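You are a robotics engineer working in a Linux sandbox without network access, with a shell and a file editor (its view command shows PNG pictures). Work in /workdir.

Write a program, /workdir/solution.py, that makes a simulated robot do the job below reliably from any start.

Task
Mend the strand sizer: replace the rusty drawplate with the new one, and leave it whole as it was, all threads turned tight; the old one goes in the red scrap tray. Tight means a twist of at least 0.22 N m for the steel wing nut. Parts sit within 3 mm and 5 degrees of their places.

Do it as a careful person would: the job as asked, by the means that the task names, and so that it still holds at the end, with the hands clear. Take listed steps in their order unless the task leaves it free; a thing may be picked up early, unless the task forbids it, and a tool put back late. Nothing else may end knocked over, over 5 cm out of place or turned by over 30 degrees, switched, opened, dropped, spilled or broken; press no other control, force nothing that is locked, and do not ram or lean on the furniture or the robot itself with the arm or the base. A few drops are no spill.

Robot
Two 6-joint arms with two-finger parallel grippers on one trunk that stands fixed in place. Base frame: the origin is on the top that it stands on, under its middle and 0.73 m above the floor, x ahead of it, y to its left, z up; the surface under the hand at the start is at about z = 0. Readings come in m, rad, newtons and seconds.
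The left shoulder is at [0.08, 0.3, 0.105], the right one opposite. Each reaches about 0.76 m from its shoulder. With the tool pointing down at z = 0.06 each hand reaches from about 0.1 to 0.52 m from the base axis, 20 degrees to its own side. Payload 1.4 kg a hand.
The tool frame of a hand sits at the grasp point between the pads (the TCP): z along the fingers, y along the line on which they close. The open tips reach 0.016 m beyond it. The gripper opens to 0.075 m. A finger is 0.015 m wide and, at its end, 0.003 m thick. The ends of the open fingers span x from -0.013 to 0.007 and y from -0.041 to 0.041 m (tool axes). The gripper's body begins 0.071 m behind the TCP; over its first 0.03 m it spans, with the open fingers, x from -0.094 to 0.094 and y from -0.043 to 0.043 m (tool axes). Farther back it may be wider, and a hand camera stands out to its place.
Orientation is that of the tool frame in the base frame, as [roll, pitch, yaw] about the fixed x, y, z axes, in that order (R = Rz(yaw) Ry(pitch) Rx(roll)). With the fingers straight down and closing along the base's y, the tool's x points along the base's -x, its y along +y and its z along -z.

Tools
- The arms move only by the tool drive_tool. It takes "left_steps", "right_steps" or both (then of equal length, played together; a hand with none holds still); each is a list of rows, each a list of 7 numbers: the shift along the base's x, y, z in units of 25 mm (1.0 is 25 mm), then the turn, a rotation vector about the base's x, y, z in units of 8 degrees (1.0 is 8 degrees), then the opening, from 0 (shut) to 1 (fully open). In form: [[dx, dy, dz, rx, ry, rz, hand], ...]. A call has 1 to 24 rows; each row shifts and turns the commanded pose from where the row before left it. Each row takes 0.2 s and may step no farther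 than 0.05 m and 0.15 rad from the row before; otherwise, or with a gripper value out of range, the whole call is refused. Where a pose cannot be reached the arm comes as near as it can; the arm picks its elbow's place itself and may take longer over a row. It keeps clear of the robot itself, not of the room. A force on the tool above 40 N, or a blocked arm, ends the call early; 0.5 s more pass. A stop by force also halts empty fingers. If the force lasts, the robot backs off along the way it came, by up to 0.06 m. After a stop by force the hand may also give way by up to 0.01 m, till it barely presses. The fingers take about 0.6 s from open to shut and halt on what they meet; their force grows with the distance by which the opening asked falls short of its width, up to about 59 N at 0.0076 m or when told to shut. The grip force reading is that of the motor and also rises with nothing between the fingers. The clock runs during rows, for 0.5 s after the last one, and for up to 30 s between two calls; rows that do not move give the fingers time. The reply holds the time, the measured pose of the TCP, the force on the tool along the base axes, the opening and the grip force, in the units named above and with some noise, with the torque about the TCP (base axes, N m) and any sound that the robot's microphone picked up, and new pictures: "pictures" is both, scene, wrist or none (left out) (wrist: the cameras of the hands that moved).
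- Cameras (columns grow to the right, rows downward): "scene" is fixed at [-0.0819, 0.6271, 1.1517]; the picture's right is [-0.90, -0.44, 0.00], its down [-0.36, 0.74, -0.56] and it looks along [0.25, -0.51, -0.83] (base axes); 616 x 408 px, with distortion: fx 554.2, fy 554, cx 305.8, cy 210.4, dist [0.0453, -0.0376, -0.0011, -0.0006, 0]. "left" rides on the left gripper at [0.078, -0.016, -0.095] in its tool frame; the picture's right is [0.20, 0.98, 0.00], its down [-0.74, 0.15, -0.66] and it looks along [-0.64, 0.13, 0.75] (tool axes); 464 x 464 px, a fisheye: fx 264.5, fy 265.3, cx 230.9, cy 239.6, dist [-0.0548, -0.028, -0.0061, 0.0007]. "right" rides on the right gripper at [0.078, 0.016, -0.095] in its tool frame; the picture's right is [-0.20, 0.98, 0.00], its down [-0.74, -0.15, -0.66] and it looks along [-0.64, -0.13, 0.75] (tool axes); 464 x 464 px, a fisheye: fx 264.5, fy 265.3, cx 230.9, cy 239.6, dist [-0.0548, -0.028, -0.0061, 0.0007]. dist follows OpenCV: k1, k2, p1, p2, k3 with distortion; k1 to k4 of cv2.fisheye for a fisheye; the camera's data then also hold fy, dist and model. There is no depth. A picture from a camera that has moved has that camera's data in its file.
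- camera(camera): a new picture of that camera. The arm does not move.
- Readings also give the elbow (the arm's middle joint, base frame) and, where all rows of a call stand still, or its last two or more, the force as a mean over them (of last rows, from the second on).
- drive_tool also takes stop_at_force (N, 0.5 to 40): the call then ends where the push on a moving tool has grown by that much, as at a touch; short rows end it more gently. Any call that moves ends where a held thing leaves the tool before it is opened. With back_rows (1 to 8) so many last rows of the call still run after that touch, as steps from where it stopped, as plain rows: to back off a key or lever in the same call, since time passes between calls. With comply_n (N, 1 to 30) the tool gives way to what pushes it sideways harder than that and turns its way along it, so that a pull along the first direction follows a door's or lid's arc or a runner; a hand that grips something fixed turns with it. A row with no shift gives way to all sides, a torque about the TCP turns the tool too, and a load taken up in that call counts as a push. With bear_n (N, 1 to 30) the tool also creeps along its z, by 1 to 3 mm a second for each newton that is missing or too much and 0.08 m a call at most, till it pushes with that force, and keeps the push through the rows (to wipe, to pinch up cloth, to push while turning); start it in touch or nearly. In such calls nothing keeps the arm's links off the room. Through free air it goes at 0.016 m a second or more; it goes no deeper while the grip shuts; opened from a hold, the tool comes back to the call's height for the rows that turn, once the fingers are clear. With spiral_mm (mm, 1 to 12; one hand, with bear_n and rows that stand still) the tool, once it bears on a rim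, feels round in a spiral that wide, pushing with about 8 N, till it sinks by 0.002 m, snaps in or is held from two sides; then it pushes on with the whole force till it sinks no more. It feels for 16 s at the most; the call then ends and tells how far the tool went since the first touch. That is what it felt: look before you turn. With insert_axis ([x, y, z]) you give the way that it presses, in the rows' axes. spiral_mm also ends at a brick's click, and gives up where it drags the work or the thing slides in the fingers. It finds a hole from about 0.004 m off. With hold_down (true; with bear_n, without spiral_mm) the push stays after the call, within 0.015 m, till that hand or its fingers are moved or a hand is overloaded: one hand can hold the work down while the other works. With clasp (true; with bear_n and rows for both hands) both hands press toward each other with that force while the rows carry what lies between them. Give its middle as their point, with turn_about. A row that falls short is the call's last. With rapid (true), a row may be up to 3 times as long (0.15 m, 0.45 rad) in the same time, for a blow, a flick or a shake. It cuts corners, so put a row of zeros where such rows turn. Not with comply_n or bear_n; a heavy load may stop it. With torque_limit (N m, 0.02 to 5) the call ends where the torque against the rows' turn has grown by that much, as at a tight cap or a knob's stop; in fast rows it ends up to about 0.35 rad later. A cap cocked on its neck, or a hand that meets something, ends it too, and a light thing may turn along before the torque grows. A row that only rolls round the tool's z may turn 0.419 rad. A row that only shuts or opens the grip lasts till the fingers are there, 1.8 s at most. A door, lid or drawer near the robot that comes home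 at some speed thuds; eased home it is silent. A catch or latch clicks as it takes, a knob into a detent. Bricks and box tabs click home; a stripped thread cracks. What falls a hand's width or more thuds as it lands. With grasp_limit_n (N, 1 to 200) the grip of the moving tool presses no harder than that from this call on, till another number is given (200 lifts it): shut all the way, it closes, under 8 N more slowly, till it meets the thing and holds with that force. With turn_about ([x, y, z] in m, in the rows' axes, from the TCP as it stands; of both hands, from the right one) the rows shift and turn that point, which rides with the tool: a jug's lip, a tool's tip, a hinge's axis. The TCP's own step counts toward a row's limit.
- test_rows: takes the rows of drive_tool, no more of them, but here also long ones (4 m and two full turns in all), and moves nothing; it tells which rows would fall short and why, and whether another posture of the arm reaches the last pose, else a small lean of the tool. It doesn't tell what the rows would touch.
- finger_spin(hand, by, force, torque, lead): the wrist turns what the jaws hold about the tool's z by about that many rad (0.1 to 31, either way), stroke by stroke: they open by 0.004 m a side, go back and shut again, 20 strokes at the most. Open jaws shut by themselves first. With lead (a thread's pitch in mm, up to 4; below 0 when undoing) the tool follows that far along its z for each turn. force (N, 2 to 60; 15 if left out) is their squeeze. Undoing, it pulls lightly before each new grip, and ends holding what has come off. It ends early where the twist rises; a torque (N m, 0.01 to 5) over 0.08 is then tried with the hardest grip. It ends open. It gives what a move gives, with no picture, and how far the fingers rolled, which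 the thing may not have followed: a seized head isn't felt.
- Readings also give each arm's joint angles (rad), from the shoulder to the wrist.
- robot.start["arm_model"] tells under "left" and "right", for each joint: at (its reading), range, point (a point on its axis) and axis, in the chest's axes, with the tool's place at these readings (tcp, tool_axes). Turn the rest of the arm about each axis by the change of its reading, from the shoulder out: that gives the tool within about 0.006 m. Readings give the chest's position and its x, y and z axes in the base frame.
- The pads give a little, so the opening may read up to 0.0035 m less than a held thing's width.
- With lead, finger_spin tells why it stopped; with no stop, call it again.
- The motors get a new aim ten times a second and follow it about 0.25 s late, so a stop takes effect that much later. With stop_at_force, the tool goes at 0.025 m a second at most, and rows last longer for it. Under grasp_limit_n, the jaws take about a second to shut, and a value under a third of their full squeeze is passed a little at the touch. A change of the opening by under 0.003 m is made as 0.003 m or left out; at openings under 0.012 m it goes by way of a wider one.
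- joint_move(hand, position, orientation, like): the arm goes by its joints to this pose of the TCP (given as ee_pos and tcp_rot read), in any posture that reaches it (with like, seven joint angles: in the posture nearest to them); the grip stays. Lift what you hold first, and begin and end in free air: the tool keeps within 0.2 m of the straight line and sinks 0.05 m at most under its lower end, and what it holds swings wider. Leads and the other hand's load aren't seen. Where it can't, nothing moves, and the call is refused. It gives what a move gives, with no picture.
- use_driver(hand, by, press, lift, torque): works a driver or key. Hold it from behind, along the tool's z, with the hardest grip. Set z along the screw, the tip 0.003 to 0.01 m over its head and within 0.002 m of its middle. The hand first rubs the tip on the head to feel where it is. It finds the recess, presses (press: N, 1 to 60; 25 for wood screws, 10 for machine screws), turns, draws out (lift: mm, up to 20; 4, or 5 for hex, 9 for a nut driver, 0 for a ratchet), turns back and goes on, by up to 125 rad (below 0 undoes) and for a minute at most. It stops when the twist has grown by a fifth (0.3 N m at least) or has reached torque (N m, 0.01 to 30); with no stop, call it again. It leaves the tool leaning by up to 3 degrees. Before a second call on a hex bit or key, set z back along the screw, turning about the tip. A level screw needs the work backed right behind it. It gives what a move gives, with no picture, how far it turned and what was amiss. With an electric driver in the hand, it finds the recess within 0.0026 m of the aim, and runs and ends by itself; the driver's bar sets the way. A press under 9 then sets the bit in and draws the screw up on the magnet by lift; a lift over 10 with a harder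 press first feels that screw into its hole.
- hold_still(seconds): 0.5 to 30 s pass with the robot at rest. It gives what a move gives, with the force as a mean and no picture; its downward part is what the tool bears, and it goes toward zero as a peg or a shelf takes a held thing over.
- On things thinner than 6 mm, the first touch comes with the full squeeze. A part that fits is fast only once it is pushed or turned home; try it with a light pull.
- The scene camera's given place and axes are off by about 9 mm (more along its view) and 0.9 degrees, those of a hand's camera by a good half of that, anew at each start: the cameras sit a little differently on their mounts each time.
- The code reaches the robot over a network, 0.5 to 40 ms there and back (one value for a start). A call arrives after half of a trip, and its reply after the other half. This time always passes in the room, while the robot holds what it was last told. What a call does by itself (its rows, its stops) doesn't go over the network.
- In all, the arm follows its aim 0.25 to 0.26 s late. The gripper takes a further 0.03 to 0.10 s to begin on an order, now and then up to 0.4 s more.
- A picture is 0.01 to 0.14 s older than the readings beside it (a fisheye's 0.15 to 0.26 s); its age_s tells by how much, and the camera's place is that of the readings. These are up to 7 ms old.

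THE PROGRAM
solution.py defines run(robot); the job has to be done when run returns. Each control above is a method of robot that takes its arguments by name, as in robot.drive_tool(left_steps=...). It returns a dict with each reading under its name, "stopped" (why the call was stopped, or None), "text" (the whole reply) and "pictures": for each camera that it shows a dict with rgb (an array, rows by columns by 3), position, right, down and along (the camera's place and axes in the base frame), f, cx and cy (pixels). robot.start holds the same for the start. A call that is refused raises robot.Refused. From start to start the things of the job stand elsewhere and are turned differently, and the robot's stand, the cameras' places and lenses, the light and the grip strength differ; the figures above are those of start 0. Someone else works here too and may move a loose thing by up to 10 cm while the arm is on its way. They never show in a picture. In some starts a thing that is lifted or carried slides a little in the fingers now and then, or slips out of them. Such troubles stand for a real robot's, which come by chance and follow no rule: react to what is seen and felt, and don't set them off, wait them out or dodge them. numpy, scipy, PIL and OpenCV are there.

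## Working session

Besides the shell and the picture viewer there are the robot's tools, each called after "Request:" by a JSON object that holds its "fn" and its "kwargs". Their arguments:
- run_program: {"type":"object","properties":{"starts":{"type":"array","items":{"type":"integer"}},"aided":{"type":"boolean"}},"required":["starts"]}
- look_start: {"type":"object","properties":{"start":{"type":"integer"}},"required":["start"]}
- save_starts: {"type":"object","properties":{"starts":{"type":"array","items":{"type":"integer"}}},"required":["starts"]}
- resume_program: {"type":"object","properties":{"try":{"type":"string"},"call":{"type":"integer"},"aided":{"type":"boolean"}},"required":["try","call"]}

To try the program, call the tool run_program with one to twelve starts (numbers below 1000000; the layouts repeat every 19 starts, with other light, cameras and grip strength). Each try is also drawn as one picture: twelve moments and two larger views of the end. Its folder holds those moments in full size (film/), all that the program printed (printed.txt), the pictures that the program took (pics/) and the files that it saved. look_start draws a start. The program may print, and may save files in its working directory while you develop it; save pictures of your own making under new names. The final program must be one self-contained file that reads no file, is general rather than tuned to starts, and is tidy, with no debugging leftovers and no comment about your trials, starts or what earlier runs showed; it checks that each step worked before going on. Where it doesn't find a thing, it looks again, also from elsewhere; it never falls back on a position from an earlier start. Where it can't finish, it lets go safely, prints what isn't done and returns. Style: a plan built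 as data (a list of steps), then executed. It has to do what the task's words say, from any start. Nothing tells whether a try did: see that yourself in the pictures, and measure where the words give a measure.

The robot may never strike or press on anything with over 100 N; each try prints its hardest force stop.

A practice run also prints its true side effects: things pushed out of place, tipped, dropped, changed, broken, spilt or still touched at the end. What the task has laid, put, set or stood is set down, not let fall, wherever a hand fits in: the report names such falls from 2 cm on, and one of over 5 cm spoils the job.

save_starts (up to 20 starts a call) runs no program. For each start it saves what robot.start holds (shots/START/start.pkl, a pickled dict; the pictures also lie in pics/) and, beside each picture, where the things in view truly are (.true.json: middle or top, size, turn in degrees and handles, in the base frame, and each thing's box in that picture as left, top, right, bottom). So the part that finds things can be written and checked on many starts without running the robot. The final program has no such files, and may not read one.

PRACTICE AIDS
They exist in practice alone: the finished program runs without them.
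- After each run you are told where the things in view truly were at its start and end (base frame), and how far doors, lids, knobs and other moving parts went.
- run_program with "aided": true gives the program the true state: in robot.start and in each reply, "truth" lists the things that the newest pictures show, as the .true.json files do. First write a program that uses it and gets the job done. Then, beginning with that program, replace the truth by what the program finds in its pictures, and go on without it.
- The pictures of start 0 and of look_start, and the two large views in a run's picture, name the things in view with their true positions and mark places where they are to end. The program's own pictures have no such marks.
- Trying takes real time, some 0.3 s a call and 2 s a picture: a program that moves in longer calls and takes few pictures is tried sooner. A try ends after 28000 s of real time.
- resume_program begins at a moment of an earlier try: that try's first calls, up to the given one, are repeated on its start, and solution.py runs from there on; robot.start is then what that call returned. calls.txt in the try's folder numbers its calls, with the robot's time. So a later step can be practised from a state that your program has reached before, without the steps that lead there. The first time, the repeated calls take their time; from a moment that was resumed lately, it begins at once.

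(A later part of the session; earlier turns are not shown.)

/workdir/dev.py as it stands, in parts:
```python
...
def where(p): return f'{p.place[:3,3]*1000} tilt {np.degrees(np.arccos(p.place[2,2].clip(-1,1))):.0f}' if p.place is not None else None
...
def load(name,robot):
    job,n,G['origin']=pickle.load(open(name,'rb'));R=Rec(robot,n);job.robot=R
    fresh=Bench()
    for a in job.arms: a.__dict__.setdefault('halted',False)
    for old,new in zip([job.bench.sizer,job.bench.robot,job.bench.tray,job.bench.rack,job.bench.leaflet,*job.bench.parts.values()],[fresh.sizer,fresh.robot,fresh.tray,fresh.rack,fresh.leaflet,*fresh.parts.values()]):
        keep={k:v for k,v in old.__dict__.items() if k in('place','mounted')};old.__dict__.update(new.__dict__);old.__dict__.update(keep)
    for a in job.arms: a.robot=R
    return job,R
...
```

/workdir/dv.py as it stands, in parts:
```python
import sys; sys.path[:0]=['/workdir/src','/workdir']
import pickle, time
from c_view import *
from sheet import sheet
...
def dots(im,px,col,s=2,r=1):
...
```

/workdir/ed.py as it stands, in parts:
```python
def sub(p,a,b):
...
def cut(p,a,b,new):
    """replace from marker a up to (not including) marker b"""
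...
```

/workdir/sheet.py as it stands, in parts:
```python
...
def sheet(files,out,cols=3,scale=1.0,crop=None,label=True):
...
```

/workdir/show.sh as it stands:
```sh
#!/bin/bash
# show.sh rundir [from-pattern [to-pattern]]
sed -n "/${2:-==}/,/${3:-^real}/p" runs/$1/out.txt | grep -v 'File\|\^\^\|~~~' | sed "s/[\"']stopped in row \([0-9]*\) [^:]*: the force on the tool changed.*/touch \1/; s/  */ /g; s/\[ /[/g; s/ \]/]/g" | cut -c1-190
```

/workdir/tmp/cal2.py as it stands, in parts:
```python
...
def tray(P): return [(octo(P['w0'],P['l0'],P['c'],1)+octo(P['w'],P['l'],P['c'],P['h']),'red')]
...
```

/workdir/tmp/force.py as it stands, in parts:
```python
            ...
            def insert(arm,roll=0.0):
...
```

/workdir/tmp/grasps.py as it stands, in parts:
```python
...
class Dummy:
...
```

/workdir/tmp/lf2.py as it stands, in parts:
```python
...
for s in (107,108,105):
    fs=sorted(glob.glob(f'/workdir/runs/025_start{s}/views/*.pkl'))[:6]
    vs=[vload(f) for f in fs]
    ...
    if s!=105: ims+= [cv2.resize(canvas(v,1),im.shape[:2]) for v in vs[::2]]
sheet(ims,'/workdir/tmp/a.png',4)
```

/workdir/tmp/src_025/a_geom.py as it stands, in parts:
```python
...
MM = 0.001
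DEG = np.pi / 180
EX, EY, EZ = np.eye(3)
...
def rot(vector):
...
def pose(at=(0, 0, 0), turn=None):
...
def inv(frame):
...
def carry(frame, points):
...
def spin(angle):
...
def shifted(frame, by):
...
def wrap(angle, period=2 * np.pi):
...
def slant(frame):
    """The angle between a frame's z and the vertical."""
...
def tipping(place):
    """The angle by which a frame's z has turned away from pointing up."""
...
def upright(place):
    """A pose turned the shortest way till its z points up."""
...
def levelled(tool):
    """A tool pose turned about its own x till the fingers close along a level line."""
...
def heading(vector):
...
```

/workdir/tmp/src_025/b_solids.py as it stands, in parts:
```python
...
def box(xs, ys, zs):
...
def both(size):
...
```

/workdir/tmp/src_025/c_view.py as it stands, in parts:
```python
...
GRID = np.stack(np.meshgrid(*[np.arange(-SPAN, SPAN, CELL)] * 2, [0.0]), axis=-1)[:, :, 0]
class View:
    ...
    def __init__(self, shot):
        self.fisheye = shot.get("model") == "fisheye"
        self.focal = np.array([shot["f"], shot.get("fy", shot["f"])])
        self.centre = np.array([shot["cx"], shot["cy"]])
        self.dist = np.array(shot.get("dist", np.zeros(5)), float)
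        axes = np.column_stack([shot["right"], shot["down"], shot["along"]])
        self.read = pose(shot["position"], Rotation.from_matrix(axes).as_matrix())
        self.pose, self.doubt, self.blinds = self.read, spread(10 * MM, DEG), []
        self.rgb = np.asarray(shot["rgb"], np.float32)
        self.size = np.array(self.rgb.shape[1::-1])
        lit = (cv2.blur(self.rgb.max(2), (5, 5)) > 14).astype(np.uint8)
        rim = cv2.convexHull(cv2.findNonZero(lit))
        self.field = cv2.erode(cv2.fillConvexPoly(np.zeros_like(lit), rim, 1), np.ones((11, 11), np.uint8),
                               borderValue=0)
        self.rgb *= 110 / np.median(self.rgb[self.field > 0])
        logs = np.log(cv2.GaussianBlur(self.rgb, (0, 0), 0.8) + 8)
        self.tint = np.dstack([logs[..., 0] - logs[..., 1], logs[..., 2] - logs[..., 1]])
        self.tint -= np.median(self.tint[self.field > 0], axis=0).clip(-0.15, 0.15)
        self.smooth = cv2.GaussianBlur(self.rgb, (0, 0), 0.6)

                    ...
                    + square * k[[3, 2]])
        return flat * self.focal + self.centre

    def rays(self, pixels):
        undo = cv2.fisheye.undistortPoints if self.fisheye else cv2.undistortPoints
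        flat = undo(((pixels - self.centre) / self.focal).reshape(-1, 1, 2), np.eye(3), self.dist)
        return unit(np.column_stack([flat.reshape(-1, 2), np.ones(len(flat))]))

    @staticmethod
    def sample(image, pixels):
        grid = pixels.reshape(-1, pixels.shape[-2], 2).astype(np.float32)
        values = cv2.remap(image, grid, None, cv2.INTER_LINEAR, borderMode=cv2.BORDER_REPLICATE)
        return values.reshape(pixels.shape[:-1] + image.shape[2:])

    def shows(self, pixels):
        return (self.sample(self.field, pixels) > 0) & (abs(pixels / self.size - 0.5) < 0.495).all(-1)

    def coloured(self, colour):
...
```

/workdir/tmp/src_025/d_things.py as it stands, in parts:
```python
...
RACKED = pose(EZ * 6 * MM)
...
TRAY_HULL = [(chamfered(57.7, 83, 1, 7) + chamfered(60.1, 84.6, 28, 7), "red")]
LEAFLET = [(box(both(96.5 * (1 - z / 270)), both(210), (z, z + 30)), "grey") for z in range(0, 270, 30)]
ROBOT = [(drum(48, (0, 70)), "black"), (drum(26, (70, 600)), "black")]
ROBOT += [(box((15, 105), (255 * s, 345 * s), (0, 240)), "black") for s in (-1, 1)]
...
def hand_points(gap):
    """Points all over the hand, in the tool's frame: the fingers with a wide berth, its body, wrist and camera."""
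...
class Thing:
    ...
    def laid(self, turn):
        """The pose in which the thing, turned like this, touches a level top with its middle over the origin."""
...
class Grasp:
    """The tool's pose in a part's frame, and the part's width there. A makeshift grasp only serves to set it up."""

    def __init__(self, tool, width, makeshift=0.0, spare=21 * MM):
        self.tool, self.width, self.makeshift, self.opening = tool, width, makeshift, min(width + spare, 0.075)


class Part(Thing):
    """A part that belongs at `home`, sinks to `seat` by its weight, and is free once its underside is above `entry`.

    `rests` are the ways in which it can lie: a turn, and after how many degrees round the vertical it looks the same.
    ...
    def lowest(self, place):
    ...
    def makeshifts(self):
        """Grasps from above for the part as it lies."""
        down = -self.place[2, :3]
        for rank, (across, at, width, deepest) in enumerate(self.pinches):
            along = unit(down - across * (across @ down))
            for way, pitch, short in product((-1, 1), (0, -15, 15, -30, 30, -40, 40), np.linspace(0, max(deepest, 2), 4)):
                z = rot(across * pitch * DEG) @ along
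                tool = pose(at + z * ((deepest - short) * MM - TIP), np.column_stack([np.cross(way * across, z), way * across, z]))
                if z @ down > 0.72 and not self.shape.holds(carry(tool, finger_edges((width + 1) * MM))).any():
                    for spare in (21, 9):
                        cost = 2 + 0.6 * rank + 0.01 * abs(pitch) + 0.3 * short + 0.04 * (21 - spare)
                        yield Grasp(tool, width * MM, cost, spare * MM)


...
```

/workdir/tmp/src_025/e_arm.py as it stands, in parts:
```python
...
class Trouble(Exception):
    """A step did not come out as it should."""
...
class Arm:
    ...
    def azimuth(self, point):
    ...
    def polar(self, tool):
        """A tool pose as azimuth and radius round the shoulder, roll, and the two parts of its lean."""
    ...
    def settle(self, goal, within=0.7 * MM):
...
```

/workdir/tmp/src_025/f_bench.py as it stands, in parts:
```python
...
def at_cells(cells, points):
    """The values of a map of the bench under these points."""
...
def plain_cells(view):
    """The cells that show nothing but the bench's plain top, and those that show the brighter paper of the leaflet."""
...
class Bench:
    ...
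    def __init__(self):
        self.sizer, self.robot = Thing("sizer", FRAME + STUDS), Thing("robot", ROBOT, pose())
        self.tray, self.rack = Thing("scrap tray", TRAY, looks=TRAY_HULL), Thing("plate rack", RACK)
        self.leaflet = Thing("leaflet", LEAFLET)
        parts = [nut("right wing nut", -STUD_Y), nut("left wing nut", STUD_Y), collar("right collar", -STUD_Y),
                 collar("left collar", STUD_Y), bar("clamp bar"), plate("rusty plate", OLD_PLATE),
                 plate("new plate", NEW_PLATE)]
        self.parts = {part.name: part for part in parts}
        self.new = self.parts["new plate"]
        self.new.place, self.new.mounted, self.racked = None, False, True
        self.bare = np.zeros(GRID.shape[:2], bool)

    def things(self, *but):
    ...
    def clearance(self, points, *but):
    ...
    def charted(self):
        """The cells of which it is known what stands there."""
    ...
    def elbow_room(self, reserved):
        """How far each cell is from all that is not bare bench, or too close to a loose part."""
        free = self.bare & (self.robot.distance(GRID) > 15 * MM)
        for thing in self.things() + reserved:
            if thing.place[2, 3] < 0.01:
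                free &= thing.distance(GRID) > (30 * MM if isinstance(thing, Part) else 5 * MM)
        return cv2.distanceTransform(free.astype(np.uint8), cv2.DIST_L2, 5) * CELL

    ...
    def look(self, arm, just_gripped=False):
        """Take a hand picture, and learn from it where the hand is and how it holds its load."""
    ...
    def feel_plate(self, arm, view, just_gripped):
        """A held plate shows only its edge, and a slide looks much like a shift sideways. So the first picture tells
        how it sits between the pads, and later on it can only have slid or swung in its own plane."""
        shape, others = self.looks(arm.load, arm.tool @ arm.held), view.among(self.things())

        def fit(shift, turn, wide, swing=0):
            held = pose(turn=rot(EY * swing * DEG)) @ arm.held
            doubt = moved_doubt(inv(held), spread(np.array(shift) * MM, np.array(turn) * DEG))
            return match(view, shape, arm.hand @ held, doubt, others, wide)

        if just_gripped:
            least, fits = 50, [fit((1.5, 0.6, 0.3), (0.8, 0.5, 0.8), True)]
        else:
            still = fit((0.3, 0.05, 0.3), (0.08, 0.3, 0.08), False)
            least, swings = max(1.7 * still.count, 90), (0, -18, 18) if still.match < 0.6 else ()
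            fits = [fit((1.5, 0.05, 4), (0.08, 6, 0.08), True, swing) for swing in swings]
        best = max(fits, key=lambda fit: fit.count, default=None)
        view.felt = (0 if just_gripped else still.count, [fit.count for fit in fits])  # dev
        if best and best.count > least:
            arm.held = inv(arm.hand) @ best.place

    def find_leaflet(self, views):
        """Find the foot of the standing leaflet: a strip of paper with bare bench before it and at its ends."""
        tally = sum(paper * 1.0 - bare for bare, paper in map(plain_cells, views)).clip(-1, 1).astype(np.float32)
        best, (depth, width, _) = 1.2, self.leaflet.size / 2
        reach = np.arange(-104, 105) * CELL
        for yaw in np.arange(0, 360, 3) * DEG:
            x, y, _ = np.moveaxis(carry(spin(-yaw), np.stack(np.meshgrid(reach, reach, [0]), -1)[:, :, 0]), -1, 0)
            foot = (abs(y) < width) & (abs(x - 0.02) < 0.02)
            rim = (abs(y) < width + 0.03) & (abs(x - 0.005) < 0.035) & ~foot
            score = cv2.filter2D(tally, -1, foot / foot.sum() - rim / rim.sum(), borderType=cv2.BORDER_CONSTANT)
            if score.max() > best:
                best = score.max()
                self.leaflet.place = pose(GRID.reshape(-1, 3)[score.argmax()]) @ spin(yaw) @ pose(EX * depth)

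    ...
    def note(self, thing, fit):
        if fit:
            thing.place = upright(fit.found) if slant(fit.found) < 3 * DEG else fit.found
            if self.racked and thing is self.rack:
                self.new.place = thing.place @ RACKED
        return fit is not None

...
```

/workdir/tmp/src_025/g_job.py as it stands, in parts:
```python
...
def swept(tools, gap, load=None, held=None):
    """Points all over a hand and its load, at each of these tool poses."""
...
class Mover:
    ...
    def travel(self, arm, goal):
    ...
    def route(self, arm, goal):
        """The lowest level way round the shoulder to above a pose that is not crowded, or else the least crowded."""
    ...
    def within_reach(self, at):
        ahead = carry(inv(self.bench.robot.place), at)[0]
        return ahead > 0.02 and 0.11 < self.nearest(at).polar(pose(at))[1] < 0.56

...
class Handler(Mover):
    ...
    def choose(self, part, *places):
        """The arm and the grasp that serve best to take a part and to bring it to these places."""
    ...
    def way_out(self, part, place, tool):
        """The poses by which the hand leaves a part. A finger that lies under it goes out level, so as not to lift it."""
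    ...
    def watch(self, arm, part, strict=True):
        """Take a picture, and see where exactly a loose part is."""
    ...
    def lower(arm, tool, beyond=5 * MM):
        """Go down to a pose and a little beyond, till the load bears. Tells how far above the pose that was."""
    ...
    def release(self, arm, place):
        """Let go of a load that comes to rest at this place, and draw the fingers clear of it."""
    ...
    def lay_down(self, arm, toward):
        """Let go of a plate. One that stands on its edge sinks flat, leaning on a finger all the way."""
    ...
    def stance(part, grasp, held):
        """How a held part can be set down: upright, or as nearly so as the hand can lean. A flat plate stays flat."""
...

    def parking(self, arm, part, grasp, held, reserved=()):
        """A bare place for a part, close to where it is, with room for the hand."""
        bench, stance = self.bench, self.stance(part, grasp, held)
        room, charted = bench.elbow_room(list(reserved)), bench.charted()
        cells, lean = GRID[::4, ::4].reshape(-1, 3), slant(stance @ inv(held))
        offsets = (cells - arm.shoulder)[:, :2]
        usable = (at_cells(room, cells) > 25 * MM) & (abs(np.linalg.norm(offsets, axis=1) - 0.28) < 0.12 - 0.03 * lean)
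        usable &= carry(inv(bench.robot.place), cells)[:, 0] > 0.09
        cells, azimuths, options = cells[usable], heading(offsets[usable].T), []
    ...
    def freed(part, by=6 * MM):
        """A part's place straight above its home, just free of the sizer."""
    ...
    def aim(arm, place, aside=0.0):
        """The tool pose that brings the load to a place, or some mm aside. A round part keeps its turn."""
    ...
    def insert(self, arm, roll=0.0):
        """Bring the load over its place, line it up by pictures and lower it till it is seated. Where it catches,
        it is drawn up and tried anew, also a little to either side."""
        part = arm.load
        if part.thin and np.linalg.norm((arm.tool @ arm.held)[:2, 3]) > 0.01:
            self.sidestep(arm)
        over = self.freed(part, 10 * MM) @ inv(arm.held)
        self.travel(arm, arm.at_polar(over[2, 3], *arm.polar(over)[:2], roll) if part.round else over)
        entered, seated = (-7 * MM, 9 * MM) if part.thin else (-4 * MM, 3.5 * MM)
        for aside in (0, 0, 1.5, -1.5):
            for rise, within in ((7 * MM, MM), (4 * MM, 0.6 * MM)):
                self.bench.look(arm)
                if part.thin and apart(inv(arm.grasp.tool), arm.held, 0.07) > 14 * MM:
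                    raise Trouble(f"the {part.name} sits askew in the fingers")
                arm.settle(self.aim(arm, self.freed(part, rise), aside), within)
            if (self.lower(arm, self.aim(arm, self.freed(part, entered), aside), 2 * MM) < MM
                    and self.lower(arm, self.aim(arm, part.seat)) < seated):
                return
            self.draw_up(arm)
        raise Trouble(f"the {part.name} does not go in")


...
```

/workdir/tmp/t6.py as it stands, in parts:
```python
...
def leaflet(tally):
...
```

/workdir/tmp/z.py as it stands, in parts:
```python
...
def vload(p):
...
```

```bash
cd /workdir && ./show.sh 025_start101 "== 7" "== 8" | tail -42| cut -c1-175;  ./show.sh 025_start100 "FORCED" "== 8" | cut -c1-175
```

```text
 look 262 right tool [-0.69 -249.98 58.26] located False jump [0. 0. 0. 0. 0. 0.]
 follow #262 t=509.3 new plate True [-0.78 -249.95 6.25 -0. 0. 0.07]
 settle #263 t=510.7 miss 0.7 tool [-0.5 -249.99 56.77] roll 87 lag [-1.4 -0.7 1.8] F [0.09 0.5 1.3] Tz -0.02 gap 23.7
 grip #264 t=512.0 tool [-0.7 -250.34 56.48] roll 86 lag [-1.6 -1.1 1.4] F [-0.1 0.1 -0.7] Tz -0.01 gap 2.0
 look 265 right tool [-0.7 -250.34 56.48] located False jump [0. 0. 0. 0. 0. 0.]
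 felt (0, [157]) held [-0.61 -0.14 50.37] change [0.14 0.28 -0.14 -0.02 0.32 0.06] at [-0.64 -249.67 6.11 -0.02 0.32 0.13]
 look 267 right tool [-0.07 -250.02 81.2] located False jump [0. 0. 0. 0. 0. 0.]
 felt (158, []) held [-0.61 -0.14 50.37] change [0. 0. 0. 0. 0. 0.] at [0.07 -249.35 30.83 -0.02 0.22 0.25]
 truth [('drawplate', 1, -250, 59, -90.0, 0)]
 lift #267 t=515.0 tool [-0.07 -250.02 81.2] roll 86 lag [-1. -0.8 0.2] F [-0.2 -0.1 -2.1] Tz -0.03 gap 2.0
 go #270 t=522.0 tool [-47.82 -1.38 141.17] roll 23 lag [-2.6 -0.6 0.9] F [0.39 1.1 0.4] Tz -0.02 gap 2.0
 look 271 right tool [-48.36 -1.67 141.89] located True jump [-0.53 -0.28 0.72 -0.05 0.01 0.08]
 felt (96, [139, 139, 140]) held [-0.61 -0.14 50.37] change [0. 0. 0. 0. 0. 0.] at [-47.83 -0.86 91.53 0.14 -0.22 0.2]
 truth [('drawplate', -48, -1, 117, -90.0, 1)]
 go #272 t=526.3 tool [-0.31 -0.09 140.76] roll 31 lag [-0.1 0.7 0.6] F [-0.77 -2.81 -1.6] Tz -0.01 gap 2.0
 look 273 right tool [-0.51 0.17 140.23] located True jump [-0.2 0.26 -0.53 0. 0.03 -0.08]
 felt (191, []) held [-0.61 -0.14 50.37] change [0. 0. 0. 0. 0. 0.] at [-0.06 0.93 89.87 0.09 -0.12 -0.09]
 truth [('drawplate', 1, 0, 117, -90.0, 1)]
FORCED aside 5.0
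 settle #275 t=528.7 miss 0.5 tool [-0.33 4.61 137.03] roll 30 lag [-0.2 -0.1 0.6] F [0.41 -1.4 -1.4] Tz -0.01 gap 2.0
 look 276 right tool [1.28 3.9 136.85] located True jump [1.61 -0.71 -0.18 -0.1 -0.2 -0.06]
 felt (189, []) held [-0.61 -0.14 50.37] change [0. 0. 0. 0. 0. 0.] at [1.86 4.42 86.48 -0.2 -0.27 0.03]
 truth [('drawplate', 2, 4, 113, -90.0, 1)]
FORCED aside 5.0
 settle #277 t=529.9 miss 0.5 tool [-0.54 4.19 134.54] roll 30 lag [-0.4 -0.3 0.7] F [-1. -0.41 -1.4] Tz 0.02 gap 2.0
FORCED aside 5.0
 lower #279 t=532.2 above 1.1 tool [-0.68 -0.02 124.45] roll 31 lag [-1.1 -4.8 5.9] F [-1.07 -3.01 9.1] Tz 0.14 gap 2.1
 look 281 right tool [0.45 2.99 136.7] located True jump [0.12 0.17 -0.64 0.02 0.01 -0.02]
 felt (40, [221, 221, 195]) held [-7.5 -0.18 51.48] change [0.08 6.9 -1.1 8.55 -0.07 0.05] at [1.2 10.38 85.21 8.34 -0.42 -0.2]
 truth [('drawplate', 1, 5, 113, -90.0, 7)]
 settle #284 t=540.3 miss 0.5 tool [0.03 -0.04 139.05] roll 31 lag [-0.9 0.6 0.3] F [-0.07 -2.4 -2.1] Tz 0.03 gap 2.0
 look 285 right tool [-0.12 0.93 137.77] located True jump [-0.14 0.98 -1.28 0.18 0.08 -0.06]
 felt (233, []) held [-7.5 -0.18 51.48] change [0. 0. 0. 0. 0. 0.] at [0.29 0.72 85.75 -0.07 -0.05 -0.19]
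 truth [('drawplate', 0, 0, 114, -90.0, 1)]
 settle #286 t=541.7 miss 0.4 tool [-0.23 0.11 136.09] roll 31 lag [-0.8 0.5 0.2] F [0.89 1.11 -1.1] Tz 0.02 gap 2.0
 lower #288 t=543.9 above -2.4 tool [0.31 0.5 122.67] roll 31 lag [-0.2 0.9 -0.2] F [-0.11 0.9 -0.8] Tz -0.00 gap 2.0
 ! 290 [touch 5
 lower #290 t=547.6 above 0.6 tool [-1.42 0.91 76.93] roll 31 lag [0. 0. 0.] F [-0.59 -0.81 0.] Tz -0.01 gap 2.0
 release #293 t=550.5 tool [-0.89 -0.78 105.53] roll 31 lag [0.5 -1.3 -0.5] F [-0.48 -1.51 -1.1] Tz -0.02 gap 23.7
 look 294 right tool [-0.87 -0.69 102.71] located True jump [0.02 0.09 -2.82 0.01 0. 0.07]
 seated #294 t=550.5 new plate True [0.44 -0. 23.85 -0. 0. 0.07]
== 8 put_on clamp bar call 294 t=550.5 real 1582
Trouble: FORCED
 go #269 t=504.6 tool [-46.25 2.33 139.97] roll 30 lag [-1. 2.5 -0.2] F [0.29 1.2 -0.3] Tz -0.01 gap 2.1
 look 270 right tool [-47.85 2.44 140.8] located True jump [-1.6 0.11 0.83 0.05 0.07 0.03]
 felt (90, [98, 98, 98]) held [4.35 0.5 49.96] change [0. 0. 0. 0. 0. 0.] at [-47.94 2.59 90.65 -0.08 0.32 0.35]
 truth [('drawplate', -48, 2, 116, -90.0, 1)]
 look 272 right tool [-32.58 1.6 92.69] located True jump [0.28 -0.78 -0.72 -0.15 0.02 0.]
 felt (111, [95, 94, 95]) held [4.35 0.5 49.96] change [0. 0. 0. 0. 0. 0.] at [-32.58 1.59 42.54 -0.26 0.23 0.34]
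 truth [('drawplate', -32, 2, 69, -90.0, 1)]
 settle #273 t=516.3 miss 1.3 tool [-30.7 -0.49 88.35] roll 32 lag [-1.4 2.2 -2.] F [1.49 1.01 -1.2] Tz 0.03 gap 2.1
 ! 275 [touch 6
 lower #275 t=519.0 above 1.3 tool [-31.12 0.16 75.71] roll 32 lag [0. 0. 0.] F [-0.99 -1.41 -0.9] Tz -0.00 gap 2.1
 settle #282 t=524.3 miss 0.8 tool [-30.79 -0.25 74.27] roll 32 lag [-0.4 -1.4 -0.8] F [0. -0. 0.4] Tz 0.01 gap 8.0
 grip #283 t=525.5 tool [-30.89 -0.15 74.28] roll 32 lag [-0.5 -1.3 -0.8] F [-0.7 0.19 -0.2] Tz -0.00 gap 2.1
 look 284 right tool [-30.56 -0.86 73.49] located True jump [0.33 -0.71 -0.79 -0.14 0.03 -0.]
 felt (0, [199]) held [2.37 -0.4 49.94] change [0.15 1.24 0.02 0.24 -0.25 0.17] at [-30.05 0.84 23.52 0.09 -0.22 -0.03]
 truth [('drawplate', -31, 0, 52, -90.0, 0)]
 look 286 right tool [-29.62 0.57 98.77] located True jump [-0.43 -0.08 -0.5 -0.04 0.06 -0.01]
 felt (141, [141, 141, 141]) held [2.37 -0.4 49.94] change [0. 0. 0. 0. 0. 0.] at [-29.15 2.26 48.8 0.09 -0.18 -0.04]
 truth [('drawplate', -30, 2, 77, -90.0, 0)]
 lift #286 t=528.7 tool [-29.62 0.57 98.77] roll 32 lag [0.8 0. -1.2] F [-0.99 -1.51 -1.2] Tz 0.00 gap 2.1
 square_up #286 t=528.7 tool [-29.62 0.57 98.77] roll 32 lag [0.8 0. -1.2] F [-0.99 -1.51 -1.2] Tz 0.00 gap 2.1
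 go #288 t=535.0 tool [-46.49 -1.61 137.18] roll 30 lag [-1.2 0. -2.9] F [1.48 2.01 0.5] Tz 0.03 gap 2.1
 look 289 right tool [-45.51 -2.48 137.03] located True jump [0.98 -0.87 -0.15 -0.13 -0.08 -0.21]
 felt (162, [163, 162, 163]) held [2.37 -0.4 49.94] change [0. 0. 0. 0. 0. 0.] at [-45.05 -1.23 87.05 -0.42 -0.19 0.16]
 truth [('drawplate', -46, -1, 115, -90.0, 1)]
 go #290 t=539.9 tool [0.1 -1.12 139.7] roll 37 lag [0.5 0.2 -0.5] F [-0.87 -2.91 -1.7] Tz -0.02 gap 2.1
 look 291 right tool [-0.94 -0.38 139.54] located True jump [-1.04 0.74 -0.16 0.01 0.06 0.05]
 felt (167, [170, 173, 152]) held [2.37 -0.4 49.94] change [0. 0. 0. 0. 0. 0.] at [-0.37 0.9 89.56 -0.39 -0.31 0.44]
 truth [('drawplate', 0, 0, 118, -89.0, 1)]
 settle #292 t=544.6 miss 0.9 tool [-0.89 -2.12 136.57] roll 36 lag [-0.1 -0.3 -0.9] F [1.48 2.41 -0.5] Tz 0.01 gap 2.1
 look 293 right tool [-1.25 -1.68 136.46] located True jump [-0.36 0.43 -0.11 0.05 0.05 0.11]
 felt (172, [171, 172, 175]) held [2.37 -0.4 49.94] change [0. 0. 0. 0. 0. 0.] at [-1.12 -0.12 86.49 -0.06 0.2 0.02]
 truth [('drawplate', -2, -1, 114, -90.0, 0)]
 settle #297 t=551.4 miss 0.6 tool [-0.31 -1.65 134.42] roll 36 lag [-0.2 0.5 -0.8] F [0.38 2.2 -0.7] Tz -0.02 gap 2.1
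 lower #299 t=553.6 above -3.5 tool [-0.17 -1.48 119.52] roll 36 lag [-0. -0.1 -1.6] F [1.68 2.21 -0.2] Tz -0.04 gap 2.1
 ! 301 [touch 5
 lower #301 t=557.4 above -0.7 tool [-0.21 -1.35 73.57] roll 36 lag [0. 0. 0.] F [-1.78 -2.12 -0.8] Tz -0.01 gap 2.1
 release #304 t=560.5 tool [0.31 -2.32 102.81] roll 36 lag [0.2 -0.6 -1.4] F [-0.39 -0.6 -0.9] Tz 0.03 gap 23.7
 look 305 right tool [0.28 -2.26 101.58] located True jump [-0.03 0.06 -1.23 -0.04 0. 0.05]
 seated #305 t=560.5 new plate True [0.05 0. 23.38 -0. 0. 0.19]
== 8 put_on clamp bar call 305 t=560.5 real 1667
```

```bash
cd /workdir && cat > tmp/lf3.py <<'EOF'
from z import *
import glob
s=107
fs=sorted(glob.glob(f'/workdir/runs/025_start{s}/views/*.pkl'))[:6]
vs=[vload(f) for f in fs]
ims=[]
for v in vs:
    bare,paper=plain_cells(v);t=paper*1.0-bare
    im=np.repeat(((t+1)*127).astype(np.uint8)[...,None],3,2)
    P=pose((.26,-.114,0))@spin(20*DEG)
    pts=carry(P,np.array([(-.0965,-.21,0),(-.0965,.21,0),(.0965,.21,0),(.0965,-.21,0)]))
    cv2.polylines(im,[((pts[:,:2]+SPAN)/CELL).round().astype(np.int32)],True,(0,0,255))
    ims.append(cv2.resize(np.ascontiguousarray(im[::-1,::-1].transpose(1,0,2))[20:240,160:420],None,fx=2,fy=2,interpolation=0))
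sheet(ims,'/workdir/tmp/a.png',3)
EOF
cd tmp && timeout 300 python3 lf3.py
```

```text
(no output)
```

View /workdir/tmp/a.png

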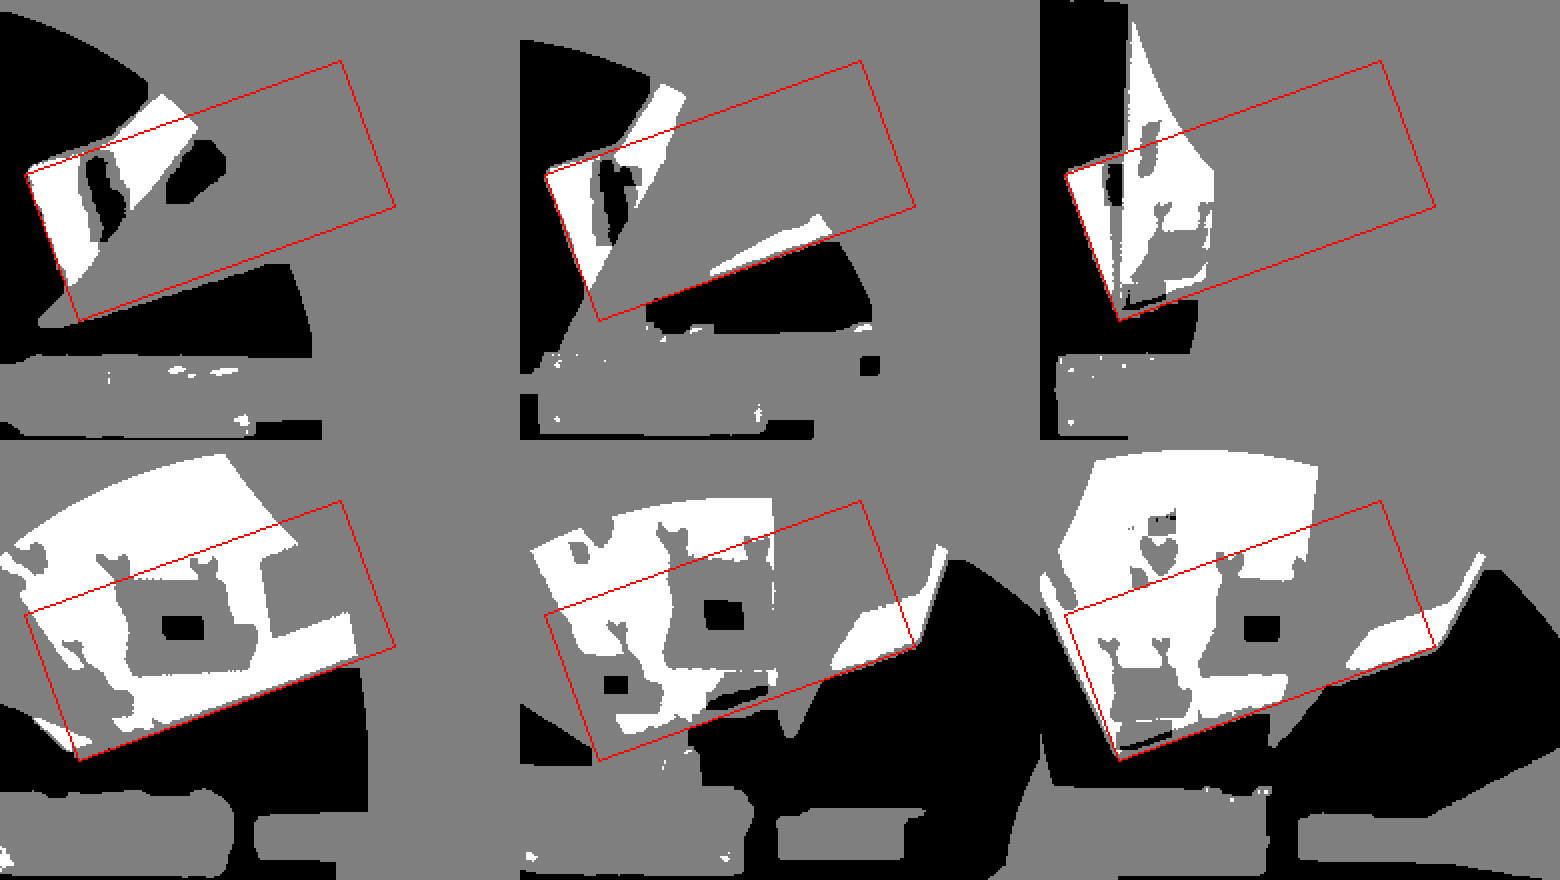

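```bash
cd /workdir && cat > tmp/pk.py <<'EOF'
from grasps import *
job,R=dev.load('/workdir/runs/025_start104/end.pkl',Dummy());b=job.bench
arm=job.arms[0];part=arm.load;print(part,arm.held, arm.grasp.tool)
st=job.stance(part,arm.grasp,arm.held);print(np.degrees(tipping(st)),np.degrees(slant(st@inv(arm.held))))
bar=copy(b.parts['clamp bar']);bar.place=pose((-.11,0,0))
room=b.elbow_room([bar]);im=np.repeat((room*4000).clip(0,255).astype(np.uint8)[...,None],3,2);im[...,2]=np.where(b.charted(),im[...,2],128);im[~b.bare,0]=120
for r in (.28-.12+.03,.28+.12-.03): cv2.circle(im,tuple(((arm.shoulder[:2]+SPAN)/CELL).astype(int).tolist()),int(r/CELL),(0,255,0))
cv2.imwrite('/workdir/tmp/a.png',cv2.resize(np.ascontiguousarray(im[::-1,::-1].transpose(1,0,2)),None,fx=2,fy=2,interpolation=0))
print(b.tray.place[:3,3],arm.shoulder)
import g_job
oc=b.clearance
def cl(p,*but):
    r=oc(p,*but);print(round(r*1000),end=' ');return r
b.clearance=cl
os_=arm.strain
def strain(t):
    r=os_(t);print(f's{np.degrees(r):.1f}',end=' ');return r
arm.strain=strain
try: print(job.parking(arm,part,arm.grasp,arm.held,[bar]))
except Trouble as e: print(e)
EOF
cd tmp && timeout 300 python3 pk.py | cut -c1-3000
```

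```text
<d_things.Part object at 0x7fad612d56a0> [[ 0.99 -0.1  -0.03  0.  ]
 [ 0.03 -0.02  1.   -0.01]
 [-0.1  -0.99 -0.01  0.02]
 [ 0.    0.    0.    1.  ]] [[ 0.97  0.   -0.26  0.  ]
 [-0.26  0.   -0.97  0.02]
 [ 0.    1.    0.    0.01]
 [ 0.    0.    0.    1.  ]]
34.33262620945274 55.000000000034184
[ 0.02  0.26 -0.  ] [-0.21  0.24  0.06]
0 0 0 0 0 0 0 0 0 0 0 0 0 0 0 0 0 0 0 0 0 0 0 0 0 0 0 0 0 0 0 0 0 0 0 0 0 0 0 0 0 0 0 0 0 0 0 0 0 0 0 0 0 0 0 0 0 0 0 0 0 0 0 0 0 0 0 0 0 0 0 0 0 0 0 0 0 0 0 0 0 0 0 0 0 0 0 0 0 0 0 0 0 0 0 0 0 0 0 0 0 0 0 0 0 0 0 0 0 0 0 0 0 0 0 0 0 0 0 0 0 0 0 0 0 0 0 0 0 0 0 0 0 0 0 0 0 0 0 0 0 0 0 0 0 0 0 0 0 0 0 0 0 0 0 0 0 0 0 0 0 0 0 0 0 0 0 0 0 0 0 0 0 0 0 0 0 0 0 0 0 0 0 0 0 0 0 0 0 0 0 0 0 0 0 0 0 0 0 0 0 0 0 0 0 0 0 0 0 0 0 0 0 0 0 0 0 0 0 0 0 0 0 0 0 0 0 0 0 0 0 0 0 0 0 0 0 0 0 0 0 0 0 0 0 0 0 0 0 0 0 0 0 0 0 0 0 0 0 0 0 0 0 0 0 0 0 0 0 0 0 0 0 0 0 0 0 0 0 0 0 0 0 0 0 0 0 0 0 0 0 0 0 0 0 0 0 0 0 0 0 0 0 0 0 0 0 0 0 0 0 0 0 0 0 0 0 0 0 0 0 0 0 0 0 0 0 0 0 0 0 0 0 0 0 0 0 0 0 0 0 0 0 0 0 0 0 0 0 0 0 0 0 0 0 0 0 0 0 0 0 0 0 0 0 0 0 0 0 0 0 0 0 0 0 0 0 0 0 0 0 0 0 0 0 0 0 0 0 0 0 0 0 0 0 0 0 0 0 0 0 0 0 0 0 0 0 0 0 0 0 0 0 0 0 0 0 0 0 0 0 0 0 0 0 0 0 0 0 0 0 0 0 0 0 0 0 0 0 0 0 0 0 0 0 0 0 0 0 0 0 0 0 0 0 0 0 0 0 0 0 0 0 0 0 0 0 0 0 0 0 0 0 0 0 0 0 0 0 0 0 0 0 0 0 0 0 0 0 0 0 0 0 0 0 0 0 0 0 0 0 0 0 0 0 0 0 0 0 0 0 0 0 0 0 0 0 0 0 0 0 0 0 0 0 0 0 0 0 0 0 0 0 0 0 0 0 0 0 0 0 0 0 0 0 0 0 0 0 0 0 0 0 0 0 0 0 0 0 0 0 0 0 0 0 0 0 0 0 0 0 0 0 0 0 0 0 0 0 0 0 0 0 0 0 0 0 0 0 0 0 0 0 0 0 0 0 0 0 0 0 0 0 0 0 0 0 0 0 0 0 0 0 0 0 0 0 0 0 0 0 0 0 0 0 0 0 0 0 0 0 0 0 0 0 0 0 0 0 0 0 0 0 0 0 0 0 0 0 0 0 0 0 0 0 0 0 0 0 0 0 0 0 0 0 0 0 0 0 0 0 0 0 0 0 1 0 0 0 0 0 0 1 0 0 0 0 0 1 0 1 0 0 0 0 0 0 0 0 0 0 0 0 0 0 0 0 0 0 0 0 0 0 0 0 0 0 0 0 0 0 0 0 0 0 0 0 0 0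 0 0 0 0 0 0 0 0 0 0 0 0 0 0 0 0 0 0 0 0 0 0 0 0 0 0 0 0 0 0 0 0 0 0 0 0 0 0 0 0 0 0 0 0 0 0 0 0 0 0 0 0 0 0 0 0 0 0 0 0 0 0 0 0 0 0 0 0 0 0 0 0 1 0 0 1 0 0 0 0 0 0 0 0 0 0 1 0 0 0 0 0 0 0 0 0 0 0 0 0 0 0 0 0 0 0 0 0 0 0 0 0 0 0 0 0 0 0 0 0 0 0 0 0 0 0 0 0 0 0 0 0 0 0 0 0 0 0 0 0 0 0 0 0 0 0 0 0 0 0 0 0 0 0 0 0 0 0 0 0 0 0 0 0 0 0 0 1 0 0 0 0 0 0 0 0 0 0 0 0 0 0 0 0 0 0 0 0 0 0 0 0 0 0 0 0 0 0 0 0 0 0 0 1 0 0 0 0 0 0 0 0 0 0 0 0 0 0 0 0 0 0 0 0 0 0 0 0 0 0 0 0 0 0 0 0 0 1 0 0 0 0 0 0 0 0 0 0 0 0 0 0 0 0 0 0 0 0 0 0 0 0 0 1 0 0 0 0 0 0 0 0 0 0 0 0 0 0 0 0 1 0 0 0 0 0 0 0 0 0 0 0 0 0 1 0 0 0 0 0 0 0 0 0 0 0 0 0 0 0 0 0 0 0 0 0 0 0 0 0 0 0 5 0 0 1 3 0 0 0 0 10 0 0 0 0 0 0 9 0 0 0 0 0 0 0 11 there is no bare place for the right wing nut
```

View /workdir/tmp/a.png

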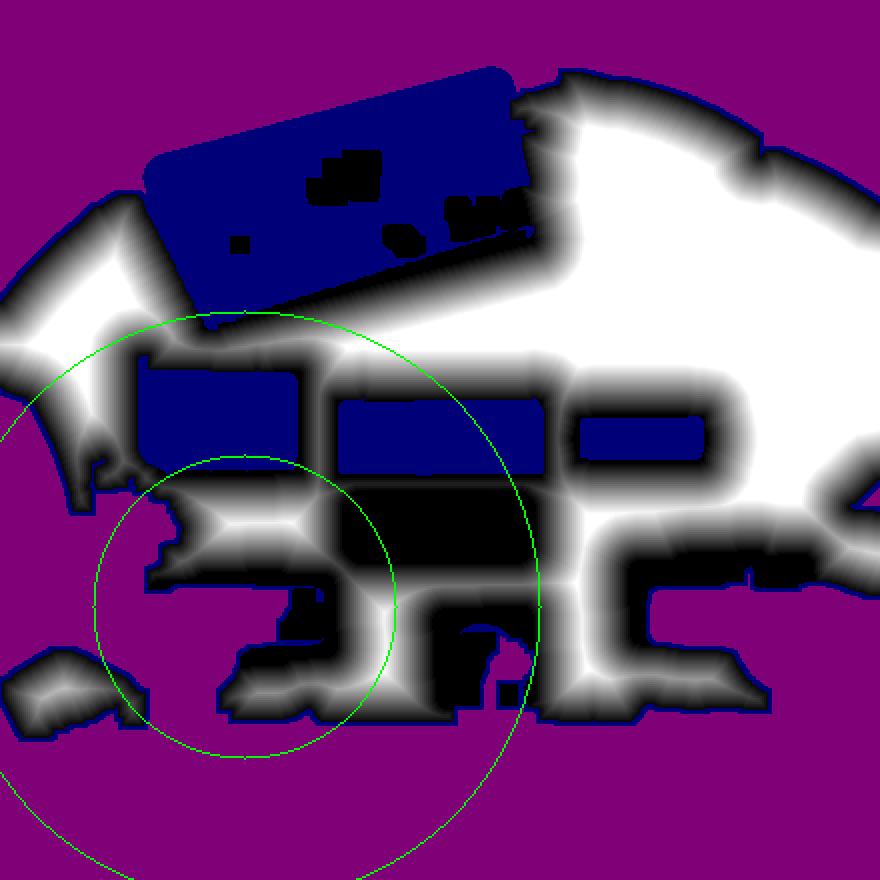

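```bash
cd /workdir && cat ed.py && cat > tmp/e3.py <<'EOF'
import sys;sys.path.insert(0,'/workdir')
from ed import *
sub('c','.clip(-0.15, 0.15)','.clip(-0.45, 0.45)')
sub('f','''                self.new.place = thing.place @ RACKED
''','''                turned = self.new.place is not None and self.new.place[:3, 0] @ thing.place[:3, 0] < 0
                self.new.place = thing.place @ RACKED @ spin(np.pi * turned)
''')
sub('g','return ahead > 0.02 and','return ahead > -0.06 and')
sub('d','''LEAFLET = [(box(both(96.5 * (1 - z / 270)), both(210), (z, z + 30)), "grey") for z in range(0, 270, 30)]
''','''# The leaflet stands like a tent. It is given a berth at its ends, and more at its ridge, where the wrist passes.
LEAFLET_FOOT = np.array([96.5, 210]) * MM
LEAFLET = [(box(both(max(96.5 - 0.36 * z, 55)), both(235 + z / 5), (z, z + 30)), "grey") for z in range(0, 270, 30)]
''')
sub('f','best, (depth, width, _) = 1.2, self.leaflet.size / 2','best, (depth, width) = 1.2, LEAFLET_FOOT')
sub('f','(0, -18, 18) if still.match','(0, -18, 18, -36, 36) if still.match')
sub('f','''        self.bare = np.zeros(GRID.shape[:2], bool)
''','''        self.bare, self.shunned = np.zeros(GRID.shape[:2], bool), []
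''')
sub('f','''        for thing in self.things() + reserved:
''','''        for at in self.shunned:
            free &= np.linalg.norm(GRID - at, axis=2) > 0.03
        for thing in self.things() + reserved:
''')
cut('g','    def parking(self','    @staticmethod\n    def freed','''    def bare_places(self, arm, part, grasp, held, stance, reserved, span):
        """Places on bare bench for a part in this stance, those close to its home first."""
        bench = self.bench
        room, charted = bench.elbow_room(reserved), bench.charted()
        cells, lean = GRID[::4, ::4].reshape(-1, 3), slant(stance @ inv(held))
        offsets = (cells - arm.shoulder)[:, :2]
        usable = (at_cells(room, cells) > 25 * MM) & (abs(np.linalg.norm(offsets, axis=1) - 0.28) < span - 0.03 * lean)
        usable &= carry(inv(bench.robot.place), cells)[:, 0] > 0.09
        cells, azimuths, options = cells[usable], heading(offsets[usable].T), []
        way = np.linalg.norm((cells - part.home[:3, 3])[:, :2], axis=1)
        for yaw in np.arange(-180, 180, 30 if part.round and lean < 0.3 else 15) * DEG:
            place = spin(yaw) @ stance
            tool = place @ inv(held)
            least = at_cells(room, cells[:, None] + carry(place, part.points)).min(1)
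            hand = swept([tool], grasp.opening)[hand_points(0)[:, 2] > -0.11]
            known = at_cells(charted, cells[:, None] + hand).all(1)
            roll = abs(wrap(arm.polar(tool)[2] + arm.azimuth(tool[:3, 3]) - azimuths))
            inward = -lean * np.cos(heading(tool[:3, 2]) - azimuths)
            cost = way - 2 * least.clip(0, 0.04) + 0.01 * roll + 0.05 * inward
            good = known & (least > 12 * MM) & (roll < 100 * DEG) & (inward < 0.2)
            options += [(value, shifted(place, at)) for value, at in zip(cost[good], cells[good])]
        return [place for _, place in sorted(options, key=lambda option: option[0])]

    def parking(self, arm, part, grasp, held, reserved=()):
        """A place for a part with room for the hand: close by, or else farther off, or else as the part lay."""
        stance, lying = self.stance(part, grasp, held), part.laid(grasp.lay)
        for wish, berth in (((stance, list(reserved), 0.12), 18 * MM), ((stance, [], 0.24), 10 * MM), ((lying, [], 0.2), 10 * MM)):
            awkward = []
            for place in self.bare_places(arm, part, grasp, held, *wish):
                if len(awkward) > 4 or any(np.linalg.norm((place - other)[:2, 3]) < 0.04 for other in awkward):
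                    continue
                tool = place @ inv(held)
                tools = [shifted(levelled(tool), EZ * 0.03), shifted(tool, EZ * 0.02), tool, *self.way_out(part, place, tool)]
                if self.bench.clearance(swept(tools, grasp.opening), part) > berth and max(map(arm.strain, tools)) < 0.1 * DEG:
                    if arm.load is not part or self.route(arm, tools[0])[1] == 0:
                        return place
                    awkward.append(place)
            if awkward:
                return awkward[0]
        raise Trouble(f"there is no bare place for the {part.name}")

    def set_down(self, arm, place, leeway=6 * MM):
        """Lower the load from just above a place till it bears there."""
        arm.settle(shifted(place @ inv(arm.held), EZ * 0.015), 2 * MM)
        if self.lower(arm, place @ inv(arm.held), 8 * MM) > leeway:
            raise Trouble(f"something is in the way of the {arm.load.name}")

    def park(self, arm):
        """Set the load down on the bench. The bar's place is kept free for it; a place that fails is not tried again."""
        part, bar, reserved = arm.load, self.bench.parts["clamp bar"], []
        if bar.mounted:
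            porter, grasp = self.choose(bar, self.freed(bar))
            reserved = [copy(bar)]
            reserved[0].place = self.parking(porter, bar, grasp, inv(grasp.tool))
        place = self.parking(arm, part, arm.grasp, arm.held, reserved)
        self.bench.shunned.append(place[:3, 3])
        self.travel(arm, shifted(levelled(place @ inv(arm.held)), EZ * 0.03))
        self.bench.look(arm)
        self.set_down(arm, place)
        self.bench.shunned.pop()
        place = arm.tool @ arm.held
        if part.thin:
            self.lay_down(arm, place[:3, 0])
        elif tipping(place) < 70 * DEG:
            self.release(arm, pose([*place[:2, 3], part.lowest(place)], upright(place)))
        else:
            self.release(arm, place)
        self.watch(arm, part)

''')
sub('d','''    """The tool's pose in a part's frame, and the part's width there. A makeshift grasp only serves to set it up."""

    def __init__(self, tool, width, makeshift=0.0, spare=21 * MM):
        self.tool, self.width, self.makeshift, self.opening = tool, width, makeshift, min(width + spare, 0.075)
''','''    """The tool's pose in a part's frame, and the part's width there.

    A makeshift grasp only serves to set up a part that lies turned as `lay` tells.
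    """

    def __init__(self, tool, width, makeshift=0.0, spare=21 * MM, lay=np.eye(3)):
        self.tool, self.width, self.makeshift, self.lay = tool, width, makeshift, lay
        self.opening = min(width + spare, 0.075)
''')
sub('d','yield Grasp(tool, width * MM, cost, spare * MM)','yield Grasp(tool, width * MM, cost, spare * MM, self.place[:3, :3])')
sub('g','''            if (self.lower(arm, self.aim(arm, self.freed(part, entered), aside), 2 * MM) < MM
                    and self.lower''','''            free = arm.force[2] + 6
            if (self.lower(arm, self.aim(arm, self.freed(part, entered), aside), 2 * MM) < MM and arm.force[2] < free
                    and self.lower''')
EOF
python3 tmp/e3.py && cat > tmp/pk.py <<'EOF'
from grasps import *
job,R=dev.load('/workdir/runs/025_start104/end.pkl',Dummy());b=job.bench;b.shunned=[]
arm=job.arms[0];part=arm.load;arm.grasp.lay=rot(EX*121*DEG)
bar=copy(b.parts['clamp bar']);bar.place=pose((-.11,0,0))
t0=time.time()
P=job.parking(arm,part,arm.grasp,arm.held,[bar]);print(P[:3,3],np.degrees(tipping(P)),np.degrees(slant(P@inv(arm.held))),arm.polar(P@inv(arm.held)),time.time()-t0)
EOF
cd tmp; export OMP_NUM_THREADS=1 OPENBLAS_NUM_THREADS=1; timeout 300 python3 pk.py; grep -h "lower #" ../runs/025*/out.txt | awk '{print}' | grep -v "lag \[0. 0. 0.\]" | sed 's/.*above \([-0-9.]*\).*F \[\([^]]*\)\].*gap \(.*\)/\1 \2 \3/' | awk '{print $4,$1,$5}' | sort -n | tail -12
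```

```text
def sub(p,a,b):
    p=p if '/' in p or p.endswith('.py') else {'a':'src/a_geom.py','b':'src/b_solids.py','c':'src/c_view.py','d':'src/d_things.py','e':'src/e_arm.py','f':'src/f_bench.py','g':'src/g_job.py'}[p]
    s=open(p).read();assert s.count(a)==1,(p,s.count(a),a);open(p,'w').write(s.replace(a,b))
def cut(p,a,b,new):
    """replace from marker a up to (not including) marker b"""
    p=p if '/' in p or p.endswith('.py') else {'a':'src/a_geom.py','b':'src/b_solids.py','c':'src/c_view.py','d':'src/d_things.py','e':'src/e_arm.py','f':'src/f_bench.py','g':'src/g_job.py'}[p]
    s=open(p).read();assert s.count(a)==1,(p,s.count(a),a);i=s.index(a);j=s.index(b,i+1) if b else len(s);open(p,'w').write(s[:i]+new+s[j:])
[-0.11 -0.05  0.01] 34.33262620945274 55.000000000034184 [-1.25  0.3  -1.7  -0.95 -0.15] 5.573504447937012
0.9 -2.0 20.8
1. -1.9 17.7
1.7 -0.9 17.8
3. -1.8 17.9
3.3 -1.6 17.7
4.5 -2.2 17.9
4.5 3.1 10.6
4.8 -1.3 17.8
9.1 1.1 2.1
9.7 -0.8 2.1
10. 0.2 2.1
13. -1.9 2.1
```

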